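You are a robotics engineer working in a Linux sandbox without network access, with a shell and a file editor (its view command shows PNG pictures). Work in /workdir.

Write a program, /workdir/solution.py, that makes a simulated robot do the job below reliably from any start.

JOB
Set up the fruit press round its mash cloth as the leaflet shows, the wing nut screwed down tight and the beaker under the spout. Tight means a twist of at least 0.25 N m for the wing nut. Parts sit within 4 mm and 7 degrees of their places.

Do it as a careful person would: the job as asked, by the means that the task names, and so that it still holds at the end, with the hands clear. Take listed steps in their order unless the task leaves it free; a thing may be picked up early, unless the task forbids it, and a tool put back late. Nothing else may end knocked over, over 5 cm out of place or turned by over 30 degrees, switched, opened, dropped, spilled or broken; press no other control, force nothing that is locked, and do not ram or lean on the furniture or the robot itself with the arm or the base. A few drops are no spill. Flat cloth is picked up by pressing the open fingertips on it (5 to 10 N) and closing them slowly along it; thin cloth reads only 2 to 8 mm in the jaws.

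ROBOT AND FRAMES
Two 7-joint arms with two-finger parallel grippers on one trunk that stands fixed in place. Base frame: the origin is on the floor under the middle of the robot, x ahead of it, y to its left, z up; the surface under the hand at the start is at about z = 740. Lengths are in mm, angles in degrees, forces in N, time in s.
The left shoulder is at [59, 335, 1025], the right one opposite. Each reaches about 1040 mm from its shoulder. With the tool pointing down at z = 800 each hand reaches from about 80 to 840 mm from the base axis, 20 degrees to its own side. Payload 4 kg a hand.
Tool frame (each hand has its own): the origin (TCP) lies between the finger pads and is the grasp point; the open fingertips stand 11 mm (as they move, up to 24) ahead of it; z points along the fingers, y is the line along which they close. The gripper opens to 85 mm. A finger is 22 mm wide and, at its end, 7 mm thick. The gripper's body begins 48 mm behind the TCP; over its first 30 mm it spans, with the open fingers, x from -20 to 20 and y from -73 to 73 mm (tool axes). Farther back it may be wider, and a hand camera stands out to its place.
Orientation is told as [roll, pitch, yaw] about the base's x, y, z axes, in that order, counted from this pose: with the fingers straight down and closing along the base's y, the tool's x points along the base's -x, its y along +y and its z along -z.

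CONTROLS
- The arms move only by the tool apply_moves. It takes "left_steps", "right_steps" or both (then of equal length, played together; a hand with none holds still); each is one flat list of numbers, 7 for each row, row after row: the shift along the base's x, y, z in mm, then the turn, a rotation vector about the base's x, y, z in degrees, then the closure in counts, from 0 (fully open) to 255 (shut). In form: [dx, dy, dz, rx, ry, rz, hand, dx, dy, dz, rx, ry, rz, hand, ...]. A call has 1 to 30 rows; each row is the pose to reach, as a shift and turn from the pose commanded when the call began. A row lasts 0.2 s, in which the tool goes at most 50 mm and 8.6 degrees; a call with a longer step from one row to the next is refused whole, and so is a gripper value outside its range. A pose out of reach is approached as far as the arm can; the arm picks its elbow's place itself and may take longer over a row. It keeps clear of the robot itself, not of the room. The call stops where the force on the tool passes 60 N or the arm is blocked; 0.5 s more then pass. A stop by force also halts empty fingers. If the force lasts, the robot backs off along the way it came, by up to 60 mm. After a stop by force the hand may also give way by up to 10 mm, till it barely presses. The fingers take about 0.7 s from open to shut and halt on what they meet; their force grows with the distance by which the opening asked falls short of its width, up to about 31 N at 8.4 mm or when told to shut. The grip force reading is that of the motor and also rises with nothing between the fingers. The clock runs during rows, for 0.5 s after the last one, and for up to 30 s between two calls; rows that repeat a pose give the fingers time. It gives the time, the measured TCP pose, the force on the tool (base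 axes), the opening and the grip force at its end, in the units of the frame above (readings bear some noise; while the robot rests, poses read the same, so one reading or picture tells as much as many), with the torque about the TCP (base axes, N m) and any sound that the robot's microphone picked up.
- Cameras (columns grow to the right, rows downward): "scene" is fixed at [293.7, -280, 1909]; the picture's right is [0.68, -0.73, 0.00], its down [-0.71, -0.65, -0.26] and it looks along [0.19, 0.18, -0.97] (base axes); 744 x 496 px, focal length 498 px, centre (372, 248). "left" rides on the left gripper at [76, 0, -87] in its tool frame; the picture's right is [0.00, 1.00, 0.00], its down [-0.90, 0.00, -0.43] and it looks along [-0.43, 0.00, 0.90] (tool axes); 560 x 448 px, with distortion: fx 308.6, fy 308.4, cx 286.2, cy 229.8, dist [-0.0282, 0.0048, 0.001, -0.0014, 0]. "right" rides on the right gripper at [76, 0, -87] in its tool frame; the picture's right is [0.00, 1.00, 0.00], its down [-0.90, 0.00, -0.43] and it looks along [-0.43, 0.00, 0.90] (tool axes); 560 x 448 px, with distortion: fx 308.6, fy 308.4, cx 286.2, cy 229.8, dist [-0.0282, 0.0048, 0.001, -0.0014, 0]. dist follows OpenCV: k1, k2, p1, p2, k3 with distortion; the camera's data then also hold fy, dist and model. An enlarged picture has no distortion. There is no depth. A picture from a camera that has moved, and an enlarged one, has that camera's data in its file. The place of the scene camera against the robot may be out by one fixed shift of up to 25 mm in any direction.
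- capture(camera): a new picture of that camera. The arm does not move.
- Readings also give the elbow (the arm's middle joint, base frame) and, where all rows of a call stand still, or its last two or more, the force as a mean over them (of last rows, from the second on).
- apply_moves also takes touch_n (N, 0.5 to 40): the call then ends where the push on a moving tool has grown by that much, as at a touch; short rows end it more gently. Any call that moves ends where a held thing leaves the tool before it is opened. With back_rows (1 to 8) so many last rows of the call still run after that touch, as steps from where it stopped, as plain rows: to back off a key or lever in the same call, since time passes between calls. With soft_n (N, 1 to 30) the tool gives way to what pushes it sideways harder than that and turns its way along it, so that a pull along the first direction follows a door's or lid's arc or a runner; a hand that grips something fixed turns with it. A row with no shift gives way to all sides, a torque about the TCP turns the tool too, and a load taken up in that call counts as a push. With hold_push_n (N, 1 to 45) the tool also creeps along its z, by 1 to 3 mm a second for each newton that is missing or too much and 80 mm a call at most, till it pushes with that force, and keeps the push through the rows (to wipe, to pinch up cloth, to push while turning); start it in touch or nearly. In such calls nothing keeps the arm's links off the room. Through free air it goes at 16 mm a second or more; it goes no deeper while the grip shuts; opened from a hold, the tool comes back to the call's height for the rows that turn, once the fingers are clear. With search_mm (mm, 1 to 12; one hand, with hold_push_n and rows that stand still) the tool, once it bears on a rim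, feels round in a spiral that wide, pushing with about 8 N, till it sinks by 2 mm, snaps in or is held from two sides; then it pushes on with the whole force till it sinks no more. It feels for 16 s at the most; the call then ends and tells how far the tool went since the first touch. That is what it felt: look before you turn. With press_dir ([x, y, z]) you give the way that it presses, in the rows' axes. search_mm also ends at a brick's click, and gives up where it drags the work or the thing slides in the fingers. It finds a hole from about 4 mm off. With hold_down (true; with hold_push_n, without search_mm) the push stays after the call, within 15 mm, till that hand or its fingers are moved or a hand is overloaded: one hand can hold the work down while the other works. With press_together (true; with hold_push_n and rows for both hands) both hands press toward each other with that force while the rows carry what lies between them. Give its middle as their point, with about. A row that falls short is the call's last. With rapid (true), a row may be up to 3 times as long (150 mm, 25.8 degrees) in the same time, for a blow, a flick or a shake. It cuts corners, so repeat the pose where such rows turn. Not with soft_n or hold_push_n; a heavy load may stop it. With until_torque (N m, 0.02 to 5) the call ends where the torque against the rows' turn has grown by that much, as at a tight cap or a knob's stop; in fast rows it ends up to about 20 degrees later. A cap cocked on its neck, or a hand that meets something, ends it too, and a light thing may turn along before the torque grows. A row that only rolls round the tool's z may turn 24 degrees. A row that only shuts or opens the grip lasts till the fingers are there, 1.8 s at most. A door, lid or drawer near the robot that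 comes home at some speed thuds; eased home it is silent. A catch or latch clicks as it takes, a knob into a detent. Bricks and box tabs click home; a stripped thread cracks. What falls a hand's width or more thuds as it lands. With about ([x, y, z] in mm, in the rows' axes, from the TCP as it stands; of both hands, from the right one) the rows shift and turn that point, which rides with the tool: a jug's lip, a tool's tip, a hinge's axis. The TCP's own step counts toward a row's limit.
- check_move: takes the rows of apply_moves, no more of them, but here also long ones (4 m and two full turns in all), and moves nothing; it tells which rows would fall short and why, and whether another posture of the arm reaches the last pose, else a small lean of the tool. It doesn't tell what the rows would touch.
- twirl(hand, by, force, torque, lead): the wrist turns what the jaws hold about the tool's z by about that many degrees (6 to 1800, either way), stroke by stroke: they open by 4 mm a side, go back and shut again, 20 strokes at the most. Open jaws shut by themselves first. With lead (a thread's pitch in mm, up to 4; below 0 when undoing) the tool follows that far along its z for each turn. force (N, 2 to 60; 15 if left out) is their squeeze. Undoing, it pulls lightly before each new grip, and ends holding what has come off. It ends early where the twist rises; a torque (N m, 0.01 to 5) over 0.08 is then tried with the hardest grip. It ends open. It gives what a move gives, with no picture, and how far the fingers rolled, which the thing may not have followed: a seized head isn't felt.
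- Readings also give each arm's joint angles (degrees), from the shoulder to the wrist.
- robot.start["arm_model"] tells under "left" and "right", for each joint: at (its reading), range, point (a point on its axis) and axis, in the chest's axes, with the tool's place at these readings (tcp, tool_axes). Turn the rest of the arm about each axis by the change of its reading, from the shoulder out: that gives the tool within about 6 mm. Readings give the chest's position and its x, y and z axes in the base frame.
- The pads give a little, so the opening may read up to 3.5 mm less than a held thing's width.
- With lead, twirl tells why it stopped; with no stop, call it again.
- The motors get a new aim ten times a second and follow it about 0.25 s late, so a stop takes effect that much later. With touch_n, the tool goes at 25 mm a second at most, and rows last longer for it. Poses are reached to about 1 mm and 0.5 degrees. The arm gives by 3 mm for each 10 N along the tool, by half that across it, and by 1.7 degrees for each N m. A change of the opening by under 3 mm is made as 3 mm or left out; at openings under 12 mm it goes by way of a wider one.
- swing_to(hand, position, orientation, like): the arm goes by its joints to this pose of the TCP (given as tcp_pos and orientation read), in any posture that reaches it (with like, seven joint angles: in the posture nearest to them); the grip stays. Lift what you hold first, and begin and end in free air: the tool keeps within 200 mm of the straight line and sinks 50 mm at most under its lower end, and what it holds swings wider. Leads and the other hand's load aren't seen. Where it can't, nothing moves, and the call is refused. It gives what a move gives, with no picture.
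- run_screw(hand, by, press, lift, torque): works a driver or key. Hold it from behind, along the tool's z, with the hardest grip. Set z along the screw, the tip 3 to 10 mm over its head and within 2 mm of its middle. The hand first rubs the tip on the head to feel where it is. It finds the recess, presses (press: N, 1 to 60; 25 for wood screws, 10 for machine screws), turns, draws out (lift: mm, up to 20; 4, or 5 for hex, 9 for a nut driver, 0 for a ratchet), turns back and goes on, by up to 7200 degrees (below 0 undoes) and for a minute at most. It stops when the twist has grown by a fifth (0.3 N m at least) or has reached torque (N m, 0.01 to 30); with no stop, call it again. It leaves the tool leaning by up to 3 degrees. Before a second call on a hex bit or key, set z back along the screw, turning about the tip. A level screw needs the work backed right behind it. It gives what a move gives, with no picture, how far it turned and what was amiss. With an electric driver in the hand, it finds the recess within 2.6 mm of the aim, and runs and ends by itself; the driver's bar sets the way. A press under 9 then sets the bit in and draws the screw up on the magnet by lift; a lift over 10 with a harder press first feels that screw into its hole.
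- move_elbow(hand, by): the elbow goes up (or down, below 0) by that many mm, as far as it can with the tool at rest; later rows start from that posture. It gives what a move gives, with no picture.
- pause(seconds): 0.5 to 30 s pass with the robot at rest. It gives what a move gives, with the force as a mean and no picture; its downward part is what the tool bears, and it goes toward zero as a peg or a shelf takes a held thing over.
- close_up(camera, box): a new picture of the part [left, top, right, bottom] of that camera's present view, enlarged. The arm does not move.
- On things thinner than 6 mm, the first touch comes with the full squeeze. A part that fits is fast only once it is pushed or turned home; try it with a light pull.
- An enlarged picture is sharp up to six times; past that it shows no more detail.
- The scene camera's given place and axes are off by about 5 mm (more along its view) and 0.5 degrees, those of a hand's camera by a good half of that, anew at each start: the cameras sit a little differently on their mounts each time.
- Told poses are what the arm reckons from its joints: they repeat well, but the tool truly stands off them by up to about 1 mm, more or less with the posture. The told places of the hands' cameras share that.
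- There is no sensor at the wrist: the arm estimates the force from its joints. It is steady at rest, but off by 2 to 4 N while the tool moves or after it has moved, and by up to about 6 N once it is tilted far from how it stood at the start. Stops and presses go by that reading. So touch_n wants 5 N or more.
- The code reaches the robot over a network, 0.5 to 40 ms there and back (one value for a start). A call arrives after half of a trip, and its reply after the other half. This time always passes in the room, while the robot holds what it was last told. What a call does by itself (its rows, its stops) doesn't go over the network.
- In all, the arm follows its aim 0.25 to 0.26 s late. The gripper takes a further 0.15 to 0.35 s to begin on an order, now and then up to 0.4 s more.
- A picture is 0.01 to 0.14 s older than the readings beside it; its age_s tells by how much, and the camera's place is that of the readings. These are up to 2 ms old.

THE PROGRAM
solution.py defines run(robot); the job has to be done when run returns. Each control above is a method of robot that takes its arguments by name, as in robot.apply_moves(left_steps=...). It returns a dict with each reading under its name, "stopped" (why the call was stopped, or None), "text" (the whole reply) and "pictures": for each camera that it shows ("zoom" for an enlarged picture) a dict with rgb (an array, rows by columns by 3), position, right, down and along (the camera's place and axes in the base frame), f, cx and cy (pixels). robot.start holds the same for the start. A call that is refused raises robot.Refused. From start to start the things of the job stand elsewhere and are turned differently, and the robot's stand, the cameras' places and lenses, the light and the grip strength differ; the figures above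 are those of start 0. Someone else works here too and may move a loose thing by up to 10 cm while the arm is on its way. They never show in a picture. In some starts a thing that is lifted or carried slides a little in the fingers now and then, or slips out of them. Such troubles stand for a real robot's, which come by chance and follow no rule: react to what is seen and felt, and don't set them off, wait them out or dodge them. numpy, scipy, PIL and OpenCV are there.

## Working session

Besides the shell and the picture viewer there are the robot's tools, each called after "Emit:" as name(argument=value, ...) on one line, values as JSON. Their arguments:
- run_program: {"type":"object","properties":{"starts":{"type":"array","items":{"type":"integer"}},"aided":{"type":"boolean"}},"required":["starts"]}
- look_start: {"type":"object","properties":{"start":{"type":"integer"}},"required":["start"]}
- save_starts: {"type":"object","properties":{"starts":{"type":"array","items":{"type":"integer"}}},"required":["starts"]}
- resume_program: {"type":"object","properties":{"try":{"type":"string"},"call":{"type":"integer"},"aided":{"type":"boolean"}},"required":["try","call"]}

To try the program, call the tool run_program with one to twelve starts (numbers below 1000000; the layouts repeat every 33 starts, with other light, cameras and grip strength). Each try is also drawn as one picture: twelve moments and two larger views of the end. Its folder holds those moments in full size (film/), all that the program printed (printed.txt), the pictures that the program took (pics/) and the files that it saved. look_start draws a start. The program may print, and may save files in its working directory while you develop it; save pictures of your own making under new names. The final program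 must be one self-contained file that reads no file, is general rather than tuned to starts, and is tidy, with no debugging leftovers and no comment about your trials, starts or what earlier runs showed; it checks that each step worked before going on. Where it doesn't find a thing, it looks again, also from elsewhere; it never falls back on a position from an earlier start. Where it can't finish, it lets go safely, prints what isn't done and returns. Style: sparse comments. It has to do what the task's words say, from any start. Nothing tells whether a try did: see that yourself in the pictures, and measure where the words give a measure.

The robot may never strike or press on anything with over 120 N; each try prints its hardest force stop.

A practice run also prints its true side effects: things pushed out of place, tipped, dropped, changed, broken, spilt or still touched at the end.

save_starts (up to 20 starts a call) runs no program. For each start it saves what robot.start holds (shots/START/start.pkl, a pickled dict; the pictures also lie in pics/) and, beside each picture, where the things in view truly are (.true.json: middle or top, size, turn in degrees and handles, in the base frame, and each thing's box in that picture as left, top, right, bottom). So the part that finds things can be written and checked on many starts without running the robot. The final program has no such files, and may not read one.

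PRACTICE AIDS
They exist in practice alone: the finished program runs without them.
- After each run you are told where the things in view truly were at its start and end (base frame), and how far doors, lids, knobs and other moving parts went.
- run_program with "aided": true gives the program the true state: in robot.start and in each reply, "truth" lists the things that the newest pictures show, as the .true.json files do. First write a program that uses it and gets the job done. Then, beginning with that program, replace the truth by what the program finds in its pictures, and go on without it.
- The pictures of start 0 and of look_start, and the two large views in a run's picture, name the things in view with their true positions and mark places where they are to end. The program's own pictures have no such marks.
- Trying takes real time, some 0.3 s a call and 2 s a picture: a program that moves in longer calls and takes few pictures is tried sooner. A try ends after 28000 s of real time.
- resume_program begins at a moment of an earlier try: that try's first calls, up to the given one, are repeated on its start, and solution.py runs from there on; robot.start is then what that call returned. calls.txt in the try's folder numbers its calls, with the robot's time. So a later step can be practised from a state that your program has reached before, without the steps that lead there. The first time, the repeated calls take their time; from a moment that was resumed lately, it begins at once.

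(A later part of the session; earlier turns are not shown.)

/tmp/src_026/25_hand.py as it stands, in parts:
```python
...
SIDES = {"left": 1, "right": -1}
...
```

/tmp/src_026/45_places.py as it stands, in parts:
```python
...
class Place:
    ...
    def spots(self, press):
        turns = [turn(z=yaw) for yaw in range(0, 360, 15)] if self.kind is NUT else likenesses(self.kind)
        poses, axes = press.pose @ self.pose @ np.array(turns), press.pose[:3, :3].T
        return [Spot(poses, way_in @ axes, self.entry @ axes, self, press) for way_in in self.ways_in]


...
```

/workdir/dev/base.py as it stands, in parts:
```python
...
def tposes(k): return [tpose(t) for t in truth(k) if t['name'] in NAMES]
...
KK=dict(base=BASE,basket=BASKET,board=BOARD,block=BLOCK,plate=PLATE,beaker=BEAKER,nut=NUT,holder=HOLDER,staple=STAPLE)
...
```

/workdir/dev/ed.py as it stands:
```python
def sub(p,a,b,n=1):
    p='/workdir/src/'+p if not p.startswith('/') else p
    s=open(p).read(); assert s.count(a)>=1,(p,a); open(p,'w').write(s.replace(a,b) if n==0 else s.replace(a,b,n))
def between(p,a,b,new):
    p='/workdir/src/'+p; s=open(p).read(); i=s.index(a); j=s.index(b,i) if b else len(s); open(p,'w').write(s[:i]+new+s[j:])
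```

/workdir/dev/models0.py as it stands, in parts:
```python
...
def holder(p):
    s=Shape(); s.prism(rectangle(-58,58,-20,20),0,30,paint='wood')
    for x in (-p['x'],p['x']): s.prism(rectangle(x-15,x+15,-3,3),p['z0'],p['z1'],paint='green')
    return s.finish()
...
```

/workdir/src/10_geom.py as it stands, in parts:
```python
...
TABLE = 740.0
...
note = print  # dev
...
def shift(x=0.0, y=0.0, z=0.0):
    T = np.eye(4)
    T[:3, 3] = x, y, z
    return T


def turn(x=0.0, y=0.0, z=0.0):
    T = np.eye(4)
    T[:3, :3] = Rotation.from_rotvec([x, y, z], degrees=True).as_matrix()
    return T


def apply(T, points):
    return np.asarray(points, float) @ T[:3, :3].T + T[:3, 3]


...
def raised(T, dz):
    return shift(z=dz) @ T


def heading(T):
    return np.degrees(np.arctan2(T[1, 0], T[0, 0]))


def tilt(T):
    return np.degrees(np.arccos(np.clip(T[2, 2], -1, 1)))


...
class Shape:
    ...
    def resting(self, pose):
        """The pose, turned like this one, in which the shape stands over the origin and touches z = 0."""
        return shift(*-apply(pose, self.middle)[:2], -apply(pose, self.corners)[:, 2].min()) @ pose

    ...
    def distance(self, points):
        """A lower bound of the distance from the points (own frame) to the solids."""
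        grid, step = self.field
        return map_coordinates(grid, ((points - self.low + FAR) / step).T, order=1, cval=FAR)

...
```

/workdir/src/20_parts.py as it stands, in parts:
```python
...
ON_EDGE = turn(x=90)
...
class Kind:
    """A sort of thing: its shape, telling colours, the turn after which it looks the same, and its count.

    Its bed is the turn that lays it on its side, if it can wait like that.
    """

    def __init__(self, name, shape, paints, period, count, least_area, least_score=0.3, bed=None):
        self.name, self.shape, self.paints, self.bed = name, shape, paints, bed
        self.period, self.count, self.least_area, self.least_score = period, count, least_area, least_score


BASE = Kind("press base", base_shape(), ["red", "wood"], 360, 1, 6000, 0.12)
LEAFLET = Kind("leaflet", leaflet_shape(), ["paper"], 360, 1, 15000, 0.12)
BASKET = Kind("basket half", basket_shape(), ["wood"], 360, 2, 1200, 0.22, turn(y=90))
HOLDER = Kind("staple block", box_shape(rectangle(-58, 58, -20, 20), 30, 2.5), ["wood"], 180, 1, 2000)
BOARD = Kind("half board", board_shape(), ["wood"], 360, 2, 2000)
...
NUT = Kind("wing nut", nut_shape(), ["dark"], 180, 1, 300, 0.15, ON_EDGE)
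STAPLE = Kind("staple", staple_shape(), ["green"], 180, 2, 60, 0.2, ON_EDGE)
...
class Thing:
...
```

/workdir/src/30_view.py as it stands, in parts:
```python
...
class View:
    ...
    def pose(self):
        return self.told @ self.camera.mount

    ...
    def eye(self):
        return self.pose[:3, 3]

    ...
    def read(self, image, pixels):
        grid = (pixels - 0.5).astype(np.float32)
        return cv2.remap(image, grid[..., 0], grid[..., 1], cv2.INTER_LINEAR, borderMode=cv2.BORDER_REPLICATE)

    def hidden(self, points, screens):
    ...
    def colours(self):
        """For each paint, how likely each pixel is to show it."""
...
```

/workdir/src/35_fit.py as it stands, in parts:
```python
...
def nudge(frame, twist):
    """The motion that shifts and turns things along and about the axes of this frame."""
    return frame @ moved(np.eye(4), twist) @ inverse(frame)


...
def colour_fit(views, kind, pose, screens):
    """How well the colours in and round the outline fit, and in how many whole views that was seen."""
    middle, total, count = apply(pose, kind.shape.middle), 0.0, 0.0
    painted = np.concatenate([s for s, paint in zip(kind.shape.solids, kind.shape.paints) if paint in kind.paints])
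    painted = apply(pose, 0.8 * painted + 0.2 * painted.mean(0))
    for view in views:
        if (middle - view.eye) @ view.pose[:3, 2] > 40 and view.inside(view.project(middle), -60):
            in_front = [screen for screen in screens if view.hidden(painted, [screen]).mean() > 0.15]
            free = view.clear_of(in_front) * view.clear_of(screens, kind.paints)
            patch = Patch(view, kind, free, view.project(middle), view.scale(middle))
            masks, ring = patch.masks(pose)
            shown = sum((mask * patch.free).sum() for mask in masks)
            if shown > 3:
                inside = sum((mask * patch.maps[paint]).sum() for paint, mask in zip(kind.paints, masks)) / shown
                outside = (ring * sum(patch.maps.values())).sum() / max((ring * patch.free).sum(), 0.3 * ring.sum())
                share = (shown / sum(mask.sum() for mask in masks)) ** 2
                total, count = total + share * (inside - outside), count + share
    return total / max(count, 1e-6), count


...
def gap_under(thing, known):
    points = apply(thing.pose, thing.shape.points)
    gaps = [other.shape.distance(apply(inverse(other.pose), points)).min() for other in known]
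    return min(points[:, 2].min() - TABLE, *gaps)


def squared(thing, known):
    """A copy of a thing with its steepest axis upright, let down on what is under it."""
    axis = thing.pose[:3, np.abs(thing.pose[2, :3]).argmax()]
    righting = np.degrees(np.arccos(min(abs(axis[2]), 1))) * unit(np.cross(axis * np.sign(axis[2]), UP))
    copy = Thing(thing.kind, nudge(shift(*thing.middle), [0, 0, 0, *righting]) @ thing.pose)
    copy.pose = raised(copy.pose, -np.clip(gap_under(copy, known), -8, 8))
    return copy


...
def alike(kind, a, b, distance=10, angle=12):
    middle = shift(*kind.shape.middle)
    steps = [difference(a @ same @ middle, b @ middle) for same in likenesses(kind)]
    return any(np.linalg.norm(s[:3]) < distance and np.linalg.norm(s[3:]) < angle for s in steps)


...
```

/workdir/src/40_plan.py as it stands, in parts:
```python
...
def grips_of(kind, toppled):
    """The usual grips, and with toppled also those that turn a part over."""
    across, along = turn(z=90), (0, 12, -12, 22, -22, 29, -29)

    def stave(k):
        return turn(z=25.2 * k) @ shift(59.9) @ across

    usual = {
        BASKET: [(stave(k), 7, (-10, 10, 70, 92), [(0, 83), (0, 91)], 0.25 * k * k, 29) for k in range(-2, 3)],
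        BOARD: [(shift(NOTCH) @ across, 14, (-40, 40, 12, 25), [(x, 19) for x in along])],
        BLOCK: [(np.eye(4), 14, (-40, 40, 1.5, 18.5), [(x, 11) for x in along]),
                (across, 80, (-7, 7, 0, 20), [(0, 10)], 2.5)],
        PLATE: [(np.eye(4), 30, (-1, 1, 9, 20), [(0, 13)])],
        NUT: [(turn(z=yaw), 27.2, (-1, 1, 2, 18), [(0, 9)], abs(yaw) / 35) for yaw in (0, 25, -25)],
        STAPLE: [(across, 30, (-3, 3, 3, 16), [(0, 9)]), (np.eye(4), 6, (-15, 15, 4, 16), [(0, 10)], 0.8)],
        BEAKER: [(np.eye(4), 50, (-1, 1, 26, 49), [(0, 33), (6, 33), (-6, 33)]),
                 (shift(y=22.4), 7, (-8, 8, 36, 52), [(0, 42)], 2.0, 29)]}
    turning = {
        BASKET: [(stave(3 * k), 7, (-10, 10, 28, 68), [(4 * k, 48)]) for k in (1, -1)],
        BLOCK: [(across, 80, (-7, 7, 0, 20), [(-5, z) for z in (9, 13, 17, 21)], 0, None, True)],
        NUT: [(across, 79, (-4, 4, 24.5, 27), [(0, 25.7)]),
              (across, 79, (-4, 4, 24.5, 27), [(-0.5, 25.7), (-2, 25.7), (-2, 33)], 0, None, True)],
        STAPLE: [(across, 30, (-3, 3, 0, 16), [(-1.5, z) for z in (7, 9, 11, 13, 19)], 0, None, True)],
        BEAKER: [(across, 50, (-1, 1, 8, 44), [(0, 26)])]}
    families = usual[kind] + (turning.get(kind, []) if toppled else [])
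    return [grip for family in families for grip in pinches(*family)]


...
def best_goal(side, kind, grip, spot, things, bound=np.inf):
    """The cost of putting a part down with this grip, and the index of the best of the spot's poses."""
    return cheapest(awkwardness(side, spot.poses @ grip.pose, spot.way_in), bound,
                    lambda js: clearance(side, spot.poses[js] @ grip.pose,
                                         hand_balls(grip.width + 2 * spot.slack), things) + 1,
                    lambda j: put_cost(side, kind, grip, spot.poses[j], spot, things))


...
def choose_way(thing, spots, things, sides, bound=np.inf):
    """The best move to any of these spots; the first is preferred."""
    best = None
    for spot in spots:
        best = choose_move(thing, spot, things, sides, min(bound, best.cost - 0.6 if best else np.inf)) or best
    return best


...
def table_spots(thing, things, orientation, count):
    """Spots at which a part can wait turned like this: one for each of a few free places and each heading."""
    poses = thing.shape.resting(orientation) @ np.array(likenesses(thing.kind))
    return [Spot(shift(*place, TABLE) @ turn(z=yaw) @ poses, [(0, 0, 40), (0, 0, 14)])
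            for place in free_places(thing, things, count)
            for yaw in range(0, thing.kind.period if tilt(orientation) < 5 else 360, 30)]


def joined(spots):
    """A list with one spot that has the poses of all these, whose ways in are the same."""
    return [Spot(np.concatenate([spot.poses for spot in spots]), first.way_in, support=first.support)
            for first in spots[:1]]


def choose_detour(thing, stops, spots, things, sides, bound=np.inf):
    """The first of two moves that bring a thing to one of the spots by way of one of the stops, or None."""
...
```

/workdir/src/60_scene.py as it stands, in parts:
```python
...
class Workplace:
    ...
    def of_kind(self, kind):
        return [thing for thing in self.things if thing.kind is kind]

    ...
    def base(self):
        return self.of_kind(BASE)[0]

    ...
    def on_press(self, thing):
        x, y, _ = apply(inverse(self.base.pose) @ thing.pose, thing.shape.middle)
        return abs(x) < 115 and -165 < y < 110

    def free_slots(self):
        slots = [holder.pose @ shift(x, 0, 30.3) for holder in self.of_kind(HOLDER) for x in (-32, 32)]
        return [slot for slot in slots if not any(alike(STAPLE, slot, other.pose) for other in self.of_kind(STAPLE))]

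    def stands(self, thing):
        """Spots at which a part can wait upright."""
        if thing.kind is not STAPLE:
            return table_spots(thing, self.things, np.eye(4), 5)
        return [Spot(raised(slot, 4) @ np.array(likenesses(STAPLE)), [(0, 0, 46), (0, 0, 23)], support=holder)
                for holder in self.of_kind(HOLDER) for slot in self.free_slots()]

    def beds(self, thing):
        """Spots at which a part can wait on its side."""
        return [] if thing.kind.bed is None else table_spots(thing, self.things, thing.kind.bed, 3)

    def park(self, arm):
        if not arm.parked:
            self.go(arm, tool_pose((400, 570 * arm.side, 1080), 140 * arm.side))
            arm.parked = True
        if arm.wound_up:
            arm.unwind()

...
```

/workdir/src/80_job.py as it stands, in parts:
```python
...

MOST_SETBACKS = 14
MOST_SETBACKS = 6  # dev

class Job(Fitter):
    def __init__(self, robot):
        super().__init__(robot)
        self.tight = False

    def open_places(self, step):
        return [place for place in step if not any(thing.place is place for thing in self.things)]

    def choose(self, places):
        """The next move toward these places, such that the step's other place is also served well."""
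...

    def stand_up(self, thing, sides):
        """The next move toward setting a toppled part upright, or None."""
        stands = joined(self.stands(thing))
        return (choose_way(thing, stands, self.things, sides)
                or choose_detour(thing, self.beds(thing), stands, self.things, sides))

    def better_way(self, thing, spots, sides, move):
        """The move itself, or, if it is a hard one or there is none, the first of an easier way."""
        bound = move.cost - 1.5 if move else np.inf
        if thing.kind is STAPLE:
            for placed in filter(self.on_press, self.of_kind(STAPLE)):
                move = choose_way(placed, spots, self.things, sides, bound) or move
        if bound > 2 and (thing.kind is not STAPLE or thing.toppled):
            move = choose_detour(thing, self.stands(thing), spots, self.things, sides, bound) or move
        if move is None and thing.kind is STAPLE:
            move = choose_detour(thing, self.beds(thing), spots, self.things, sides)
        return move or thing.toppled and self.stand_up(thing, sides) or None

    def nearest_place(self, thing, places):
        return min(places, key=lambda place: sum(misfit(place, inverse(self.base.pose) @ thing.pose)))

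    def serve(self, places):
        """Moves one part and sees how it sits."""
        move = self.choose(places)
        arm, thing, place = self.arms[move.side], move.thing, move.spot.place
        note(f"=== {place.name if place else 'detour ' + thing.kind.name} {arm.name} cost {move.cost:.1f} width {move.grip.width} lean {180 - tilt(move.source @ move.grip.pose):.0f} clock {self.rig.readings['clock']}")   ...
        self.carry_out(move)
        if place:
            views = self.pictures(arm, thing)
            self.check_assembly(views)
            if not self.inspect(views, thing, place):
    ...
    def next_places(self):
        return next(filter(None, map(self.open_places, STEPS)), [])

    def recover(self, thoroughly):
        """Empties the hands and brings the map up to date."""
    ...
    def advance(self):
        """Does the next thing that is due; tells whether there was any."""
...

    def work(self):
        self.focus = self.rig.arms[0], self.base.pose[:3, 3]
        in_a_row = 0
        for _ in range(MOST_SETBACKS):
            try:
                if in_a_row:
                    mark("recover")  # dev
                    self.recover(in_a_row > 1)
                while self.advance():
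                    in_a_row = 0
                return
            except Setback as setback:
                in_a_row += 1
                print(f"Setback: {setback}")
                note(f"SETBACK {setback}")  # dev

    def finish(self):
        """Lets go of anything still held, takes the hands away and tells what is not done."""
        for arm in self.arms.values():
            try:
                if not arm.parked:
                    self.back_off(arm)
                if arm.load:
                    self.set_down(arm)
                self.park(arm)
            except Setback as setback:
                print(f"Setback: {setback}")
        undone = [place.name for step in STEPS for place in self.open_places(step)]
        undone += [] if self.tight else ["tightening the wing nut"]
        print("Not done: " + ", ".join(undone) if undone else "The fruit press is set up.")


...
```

```bash
cd /workdir && sed -n 160,273p runs/027_start12/notes.txt | grep -v " go \|assembly\|lugs\|MARK\|  staple \[\|elbow" | cut -c1-150; sed -n 108,116p runs/027_start19/notes.txt | cut -c1-150
```

```text
[138] VERIFY basket half 2.1 mm 0.5 deg e0.62/0.65
[138] VERIFY basket half 2.3 mm 1.2 deg e0.65/0.67
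[143] === staple right cost 0.6 width 30 lean 8 clock 279.6
[146] confirm staple [-0.07 -0.45 -0.08 -0.    0.    1.51] e0.65 c0.52
[149]   gripped None gap 30.0 of 30 force [0.3 0.7 0.8] off [-0.03  0.03  0.03  0.08  0.03 -0.13]
[151]   grasp [ 0.24 -0.01  0.13 -0.05 -0.24  0.05] e0.71
[155]   hold [ 0.24  0.02  0.12 -0.09 -0.26  0.04] e0.56/0.60/0.48 gap 30.0 f [-0.5 -0.6  0.2]
[158]   hold [ 0.21  0.06  0.1  -0.16 -0.29  0.01] e0.67/0.70/0.69 gap 30.0 f [ 0.6 -0.2  1. ]
[161]   hold [ 0.2   0.1   0.1  -0.21 -0.29 -0.02] e0.71/0.72/0.71 gap 30.0 f [1.1 0.6 0.5]
[161]   line up [ 0.26 -0.07 -0.1   0.2  -0.    0.06] lag [ 0.37  0.31 -0.25 -0.09  0.01 -0.09]
[162]   lowered:  left 0.7 force [1.2 0.5 4.2] lag [-0.18  0.47  1.74 -0.29 -0.09 -0.15]
[163]   let go: gap 35.6 force [0.9 1.  1.6] way [-22.93  -2.33  53.22]
[166] VERIFY staple 1.9 mm 0.6 deg e0.53/0.56
[166] === staple right cost 0.9 width 30 lean 16 clock 305.1
[169] confirm staple [-0.01  0.33  0.05  0.   -0.    0.63] e0.57 c0.00
[172]   gripped None gap 30.0 of 30 force [0.8 0.9 2.3] off [ 0.27 -0.32  0.06  0.23  0.05  0.19]
[174]   grasp [ 0.44 -0.04  0.23 -0.15 -0.3   0.24] e0.64
[178]   hold [ 0.45 -0.    0.23 -0.24 -0.37  0.22] e0.66/0.73/0.62 gap 30.0 f [0.8 0.3 0.8]
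[181] TEST DROP staple at [524.13 -29.57 955.62]
[181] SETBACK test drop
[188] VERIFY basket half 1.9 mm 0.5 deg e0.67/0.66
[188] VERIFY basket half 2.4 mm 1.2 deg e0.71/0.70
[212] unwind [-39.9, 14.7, -6.0, 83.3, 1.7, 82.1, 73.9] [-0.04 -0.81 -0.35 -0.1  -0.03  0.  ] 378.7
[248] === detour staple right cost 1.7 width 30 lean 0 clock 445.9
[251] confirm staple [-0.42 -0.92 -0.01  0.   -0.   -0.31] e0.72 c0.92
[254]   gripped None gap 30.0 of 30 force [ 0.4 -0.1  2.3] off [-0.04  0.05  0.01 -0.23  0.09  0.12]
[256]   grasp [ 0.3   0.09  0.1  -0.06  0.08  0.11] e0.73
[260]   hold [ 0.32  0.08  0.12 -0.06  0.08  0.12] e0.74/0.74/0.75 gap 30.0 f [ 1.1 -0.8  1.9]
[263]   hold [ 0.29  0.07  0.11 -0.06  0.1   0.14] e0.68/0.71/0.72 gap 30.0 f [0.  0.1 1.1]
[266]   hold [ 0.27  0.03  0.11 -0.05  0.11  0.16] e0.67/0.71/0.71 gap 30.0 f [0.6 0.7 1.8]
[266]   line up [-0.32  0.11  0.24 -0.05  0.05  0.09] lag [ 0.37 -0.08  0.08  0.05 -0.1  -0.18]
[267]   lowered:  left -0.5 force [0.6 0.9 4.8] lag [ 0.37  0.48  0.54  0.09 -0.16 -0.27]
[268]   let go: gap 41.9 force [0.8 1.  1.8] way [-0.03 -0.04 58.  ]
[269] === staple right cost 6.3 width 30 lean 48 clock 489.2
[272] confirm staple [-0.5   0.83  0.02  0.    0.   -0.7 ] e0.69 c0.45
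[275]   gripped None gap 30.0 of 30 force [2.7 0.9 2.2] off [ 0.51  0.43 -0.4   0.11  0.18  0.01]
[277]   grasp [-0.32  0.49 -0.04  0.   -0.14  0.03] e0.63
[281]   hold [-0.29  0.49 -0.02  0.01 -0.1   0.02] e0.59/0.60/0.53 gap 30.0 f [1.8 1.  1.3]
[284]   hold [-0.37  0.49 -0.05  0.01 -0.04  0.02] e0.63/0.66/0.66 gap 30.0 f [0.8 0.4 1.3]
[287]   hold [-0.44  0.49 -0.09  0.01  0.    0.02] e0.59/0.62/0.57 gap 30.0 f [1.1 0.1 1.5]
[287]   line up [ 0.2  -0.25  0.13  0.07  0.09 -0.08] lag [-0.08  0.31 -0.35  0.01 -0.04 -0.01]
[288]   lowered:  left 0.5 force [ 0.  -0.9  5.6] lag [ 0.4   0.24  1.49  0.11 -0.32  0.1 ]
[289]   let go: gap 36.0 force [ 0.5 -0.3  1.8] way [-20.81  -2.24  54.09]
[292] VERIFY staple 0.8 mm 0.5 deg e0.56/0.55
[292] SETBACK no staple is in sight
[72] === staple right cost 0.6 width 30 lean 8 clock 167.0
[73]     go left [-22.1, 14.5, 18.0, 83.9, -4.7, 82.4, 80.2] 172.1
[74]     go right [22.9, 36.8, 16.4, 97.1, -7.6, 41.1, -32.4] 175.3
[76] confirm staple [-0.32  0.23 -0.06  0.    0.    0.04] e0.67 c0.50
[79]   gripped None gap 30.0 of 30 force [-0.9 -0.5  0.9] off [-0.1  -0.2   0.04  0.24 -0.04  0.03]
[81]   grasp [-0.19 -0.02 -0.13 -0.05  0.19  0.06] e0.77
[85]   hold [-0.22  0.   -0.15 -0.07  0.2   0.06] e0.61/0.62/0.55 gap 30.0 f [ 0.1 -1.4 -0.3]
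[88] TEST DROP staple at [ 536.6  -147.97  885.39]
[88] SETBACK test drop
```

```bash
cd /workdir && cat > /tmp/ed3.py <<'E'
exec(open('/workdir/dev/ed.py').read())
sub('20_parts.py','''    Its bed is the turn that lays it on its side, if it can wait like that.''','''    Its bed is the turn that lays it on its side, for those that can wait like that.''')
sub('20_parts.py','least_score=0.3, bed=None','least_score=0.3, bed=np.eye(4)')
sub('35_fit.py','''    copy.pose = raised(copy.pose, -np.clip(gap_under(copy, known), -8, 8))
''','''    gap = gap_under(copy, known)
    copy.pose = raised(copy.pose, -gap * (abs(gap) < 6))
''')
sub('35_fit.py','nudge(shift(*thing.middle), [0, 0, 0, *righting])','nudge(shift(*apply(thing.pose, thing.kind.marks.mean(0))), [0, 0, 0, *righting])')
sub('35_fit.py','''    painted = np.concatenate([s for s, paint in zip(kind.shape.solids, kind.shape.paints) if paint in kind.paints])
    painted = apply(pose, 0.8 * painted + 0.2 * painted.mean(0))
''','''    marks = apply(pose, 0.8 * kind.marks + 0.2 * kind.marks.mean(0))
''')
sub('35_fit.py','view.hidden(painted, [screen])','view.hidden(marks, [screen])')
sub('20_parts.py','''least_area, least_score


BASE =''','''least_area, least_score

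    @functools.cached_property
    def marks(self):
        """The corners of the solids that have its telling colours."""
        return np.concatenate([s for s, paint in zip(self.shape.solids, self.shape.paints) if paint in self.paints])


BASE =''')
sub('40_plan.py','''        NUT: [(across, 79,''','''        NUT: [(shift(z=9) @ ON_EDGE, 18, (-8, 8, -13, 13), [(0, 0)]),
              (across, 79,''')
between('60_scene.py','    def beds(','    def park(','''    def beds(self, thing):
        """Spots at which a part can wait on its side."""
        return table_spots(thing, self.things, thing.kind.bed, 3)

''')
between('80_job.py','    def stand_up(','    def nearest_place(','''    def stand_up(self, thing, sides):
        """The next move toward setting a toppled part upright, or None."""
        stands = joined(self.stands(thing))
        return (choose_way(thing, stands, self.things, sides)
                or choose_detour(thing, table_spots(thing, self.things, thing.pose, 3), stands, self.things, sides)
                or choose_detour(thing, self.beds(thing), stands, self.things, sides))

    def make_room(self, thing, spots, sides, bound):
        """The move of a placed part on to these spots, if this one can then have its place more easily."""
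        for placed in self.of_kind(thing.kind):
            if placed.place:
                others = [other for other in self.things if other is not placed]
                second = choose_way(thing, placed.place.spots(self.base), others, sides, bound)
                return second and choose_way(placed, spots, self.things, sides, bound + 1 - second.cost)
        return None

    def better_way(self, thing, spots, sides, move):
        """The move itself, or, if it is a hard one or there is none, the first of an easier way."""
        bound = move.cost - 1.5 if move else np.inf
        if bound < 2:
            return move
        if thing.kind is STAPLE and not thing.toppled:
            move = self.make_room(thing, spots, sides, bound) or move
        if thing.kind is not STAPLE or not any(alike(STAPLE, slot, thing.pose) for slot in self.slots()):
            move = choose_detour(thing, self.stands(thing), spots, self.things, sides, bound) or move
        if move is None and thing.kind is STAPLE:
            move = choose_detour(thing, self.beds(thing), spots, self.things, sides)
        return move or thing.toppled and self.stand_up(thing, sides) or None

''')
between('60_scene.py','    def free_slots(','    def stands(','''    def slots(self):
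        return [holder.pose @ shift(x, 0, 30.3) for holder in self.of_kind(HOLDER) for x in (-32, 32)]

    def free_slots(self):
        return [slot for slot in self.slots()
                if not any(alike(STAPLE, slot, staple.pose) for staple in self.of_kind(STAPLE))]

''')
between('80_job.py','MOST_SETBACKS = 14','class Job','''MOST_TRIES = 45
MOST_IN_A_ROW = 6


''')
between('80_job.py','    def work(','    def finish(','''    def work(self):
        self.focus = self.rig.arms[0], self.base.pose[:3, 3]
        in_a_row = 0
        for _ in range(MOST_TRIES):
            try:
                if in_a_row:
                    mark("recover")  # dev
                    self.recover(in_a_row > 1)
                if not self.advance():
                    return
                in_a_row = 0
            except Setback as setback:
                print(f"Setback: {setback}")
                note(f"SETBACK {setback}")  # dev
                in_a_row += 1
                if in_a_row == MOST_IN_A_ROW:
                    return

''')
E
python /tmp/ed3.py
cat > dev/t_lying.py <<'E'
exec(open('/workdir/dev/base.py').read())
class Fake:
    start={f'{s}_{k}':v for s in SIDES for k,v in (('tcp_pos',[400,0,1000]),('orientation',[0,0,0]))}
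RESTS=dict(up=np.eye(4),side=ON_EDGE,back=turn(y=90),face=turn(y=-91.4),over=turn(x=180),roll=turn(y=14)@ON_EDGE,tips=turn(x=131),lying=turn(x=89))
rng=np.random.default_rng(int(sys.argv[1]))
for name,ri in [a.split(':') for a in sys.argv[2:]]:
  K=KK[name]
  for rep in range(3):
    k=int(rng.integers(20))
    job=Job(Fake()); job.things=[Thing(KK[n],T) for n,T in tposes(k)]; out=[]; t0=time.time()
    if not job.of_kind(HOLDER):
        a,b=job.of_kind(STAPLE); job.things.append(Thing(HOLDER,shift(*(a.pose[:2,3]+b.pose[:2,3])/2,TABLE)@turn(z=heading(a.pose))))
    while job.next_places()[0].kind is not K or len(job.next_places())>1:
        P=job.next_places()[0]; c=[t for t in job.of_kind(P.kind) if not t.place]
        if not c: c=[Thing(P.kind,np.eye(4))]; job.things+=c
        c[0].place=P; c[0].pose=job.base.pose@P.pose
    c=[t for t in job.of_kind(K) if not t.place]
    if not c: continue
    t=c[0]; p0=t.pose[:2,3].copy(); board=ri.endswith('B')
    for _ in range(2000):
        if board: t.pose=job.base.pose@shift(rng.uniform(-105,105),rng.uniform(-155,100),14.2)@turn(z=rng.uniform(0,360))@K.shape.resting(RESTS[ri[:-1]])
        else: t.pose=shift(*(p0+rng.normal(0,60,2)),TABLE)@turn(z=rng.uniform(0,360))@K.shape.resting(RESTS[ri])
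        if board and np.linalg.norm((t.middle-job.base.pose[:3,3])[:2])<100: continue
        if (board or not job.on_press(t)) and all(o.shape.distance(apply(inverse(o.pose)@t.pose,t.shape.points)).min()>(1,-.2)[board] for o in job.things if o is not t): break
    at=(apply(inverse(job.base.pose),t.middle) if board else t.middle)[:2].round(); P=job.next_places()
    while not t.place and len(out)<5:
        try: m=job.choose(job.next_places())
        except Setback as e: out.append('NONE'); break
        u=m.thing; j=best_goal(m.side,u.kind,m.grip,m.spot,[x for x in job.things if x is not u])[1]
        l0=180-tilt(m.source@m.grip.pose)
        u.pose=m.spot.poses[j]; u.place=m.spot.place; T=u.pose@m.grip.pose
        if m.spot.support and not u.place: u.pose=raised(u.pose,-4)
        out.append(f"{'*' if u is not t else ''}{'PLACE' if u.place else 'bed' if u.toppled else 'stand'}:{'L' if m.side>0 else 'R'}{m.cost:.1f}/{l0:.0f}>{180-tilt(T):.0f}w{m.grip.width}")
    print(name,ri,k,at,' '.join(out),f'{time.time()-t0:.0f}s',flush=True)
E
nproc; (timeout 560 python dev/t_lying.py 1 nut:roll nut:tips staple:side > /tmp/l1.txt 2>&1 &  timeout 560 python dev/t_lying.py 2 staple:up staple:sideB staple:upB staple:over > /tmp/l2.txt 2>&1; wait); cat /tmp/l1.txt /tmp/l2.txt
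```

```text
2
nut roll 9 [ 560. -212.] stand:R4.3/28>66w79 PLACE:L0.8/24>24w27.2 3s
nut roll 10 [ 786. -230.] stand:R4.5/38>54w79 PLACE:L0.2/8>8w27.2 1s
nut roll 5 [ 639. -513.] stand:R4.3/28>66w79 PLACE:R0.4/8>8w27.2 0s
nut tips 8 [ 818. -326.] bed:R2.3/19>22w79 stand:L3.5/66>24w79 PLACE:L0.3/8>8w27.2 22s
nut tips 2 [ 647. -304.] bed:R2.5/21>62w79 stand:L3.6/26>64w79 PLACE:L0.6/16>16w27.2 36s
nut tips 6 [ 410. -338.] bed:L2.2/53>12w79 stand:R3.6/26>64w79 PLACE:L0.3/8>8w27.2 25s
staple side 1 [ 806. -231.] NONE 46s
staple side 5 [ 451. -290.] PLACE:R6.8/36>54w30 0s
staple side 14 [ 675. -243.] NONE 73s
staple up 16 [ 690. -337.] PLACE:R0.4/8>8w30 2s
staple up 5 [ 610. -263.] PLACE:R1.1/8>8w30 0s
staple up 6 [ 608. -185.] PLACE:R1.1/8>8w30 0s
staple sideB 11 [ -83. -104.] bed:R1.5/0>0w30 stand:L6.0/48>42w30 PLACE:R0.8/8>8w30 33s
staple sideB 10 [ -84. -145.] PLACE:L5.9/42>48w30 1s
staple sideB 13 [ -69. -109.] NONE 117s
staple upB 3 [-101.   57.] NONE 41s
staple upB 2 [ 98. -97.] PLACE:L0.6/0>0w30 0s
staple upB 19 [-96. -79.] PLACE:R1.0/0>0w30 0s
staple over 11 [ 707. -258.] NONE 29s
staple over 9 [ 648. -121.] NONE 39s
staple over 0 [ 551. -335.] NONE 50s
```

```bash
cd /workdir; ls; ls src dev keep; wc -l src/*.py; ls runs | tail -20; df -h /workdir | tail -1; free -m
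```

```text
dev
keep
pics
runs
shots
solution.py
src
start0
dev:
b2.pkl
b3.pkl
base.py
bundle.py
calls.py
core.py
e1.py
e2.py
e3.py
e4.py
e5.py
e6.py
e7.py
e8.py
e9.py
ed.py
lib0.py
mk.sh
models0.py
mont.py
rec.py
rect.py
res.py
rv.py
sk.py
t_cal.py
t_drops.py
t_find.py
t_hold.py
t_lying.py
t_plan.py
t_scores.py
t_stray.py
t_survey.py
t_where.py
truth.py

keep:
src_026

src:
10_geom.py
20_parts.py
25_hand.py
30_view.py
35_fit.py
40_plan.py
45_places.py
50_rig.py
60_scene.py
70_handle.py
75_nut.py
80_job.py
   178 src/10_geom.py
   188 src/20_parts.py
   126 src/25_hand.py
   190 src/30_view.py
   373 src/35_fit.py
   338 src/40_plan.py
    47 src/45_places.py
   190 src/50_rig.py
   247 src/60_scene.py
   264 src/70_handle.py
    97 src/75_nut.py
   171 src/80_job.py
  2409 total
025_start15
025_start17
025_start18
025_start19
025_start2
025_start6
025_start7
025_start8
026_start0
026_start1
026_start16
026_start2
026_start6
026_start8
027_start10
027_start12
027_start18
027_start19
027_start3
027_start9
/dev/vda        252G  9.4G   72G  12% /
               total        used        free      shared  buff/cache   available
Mem:            3984         273        3785          13          99        3711
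Swap:              0           0           0
```

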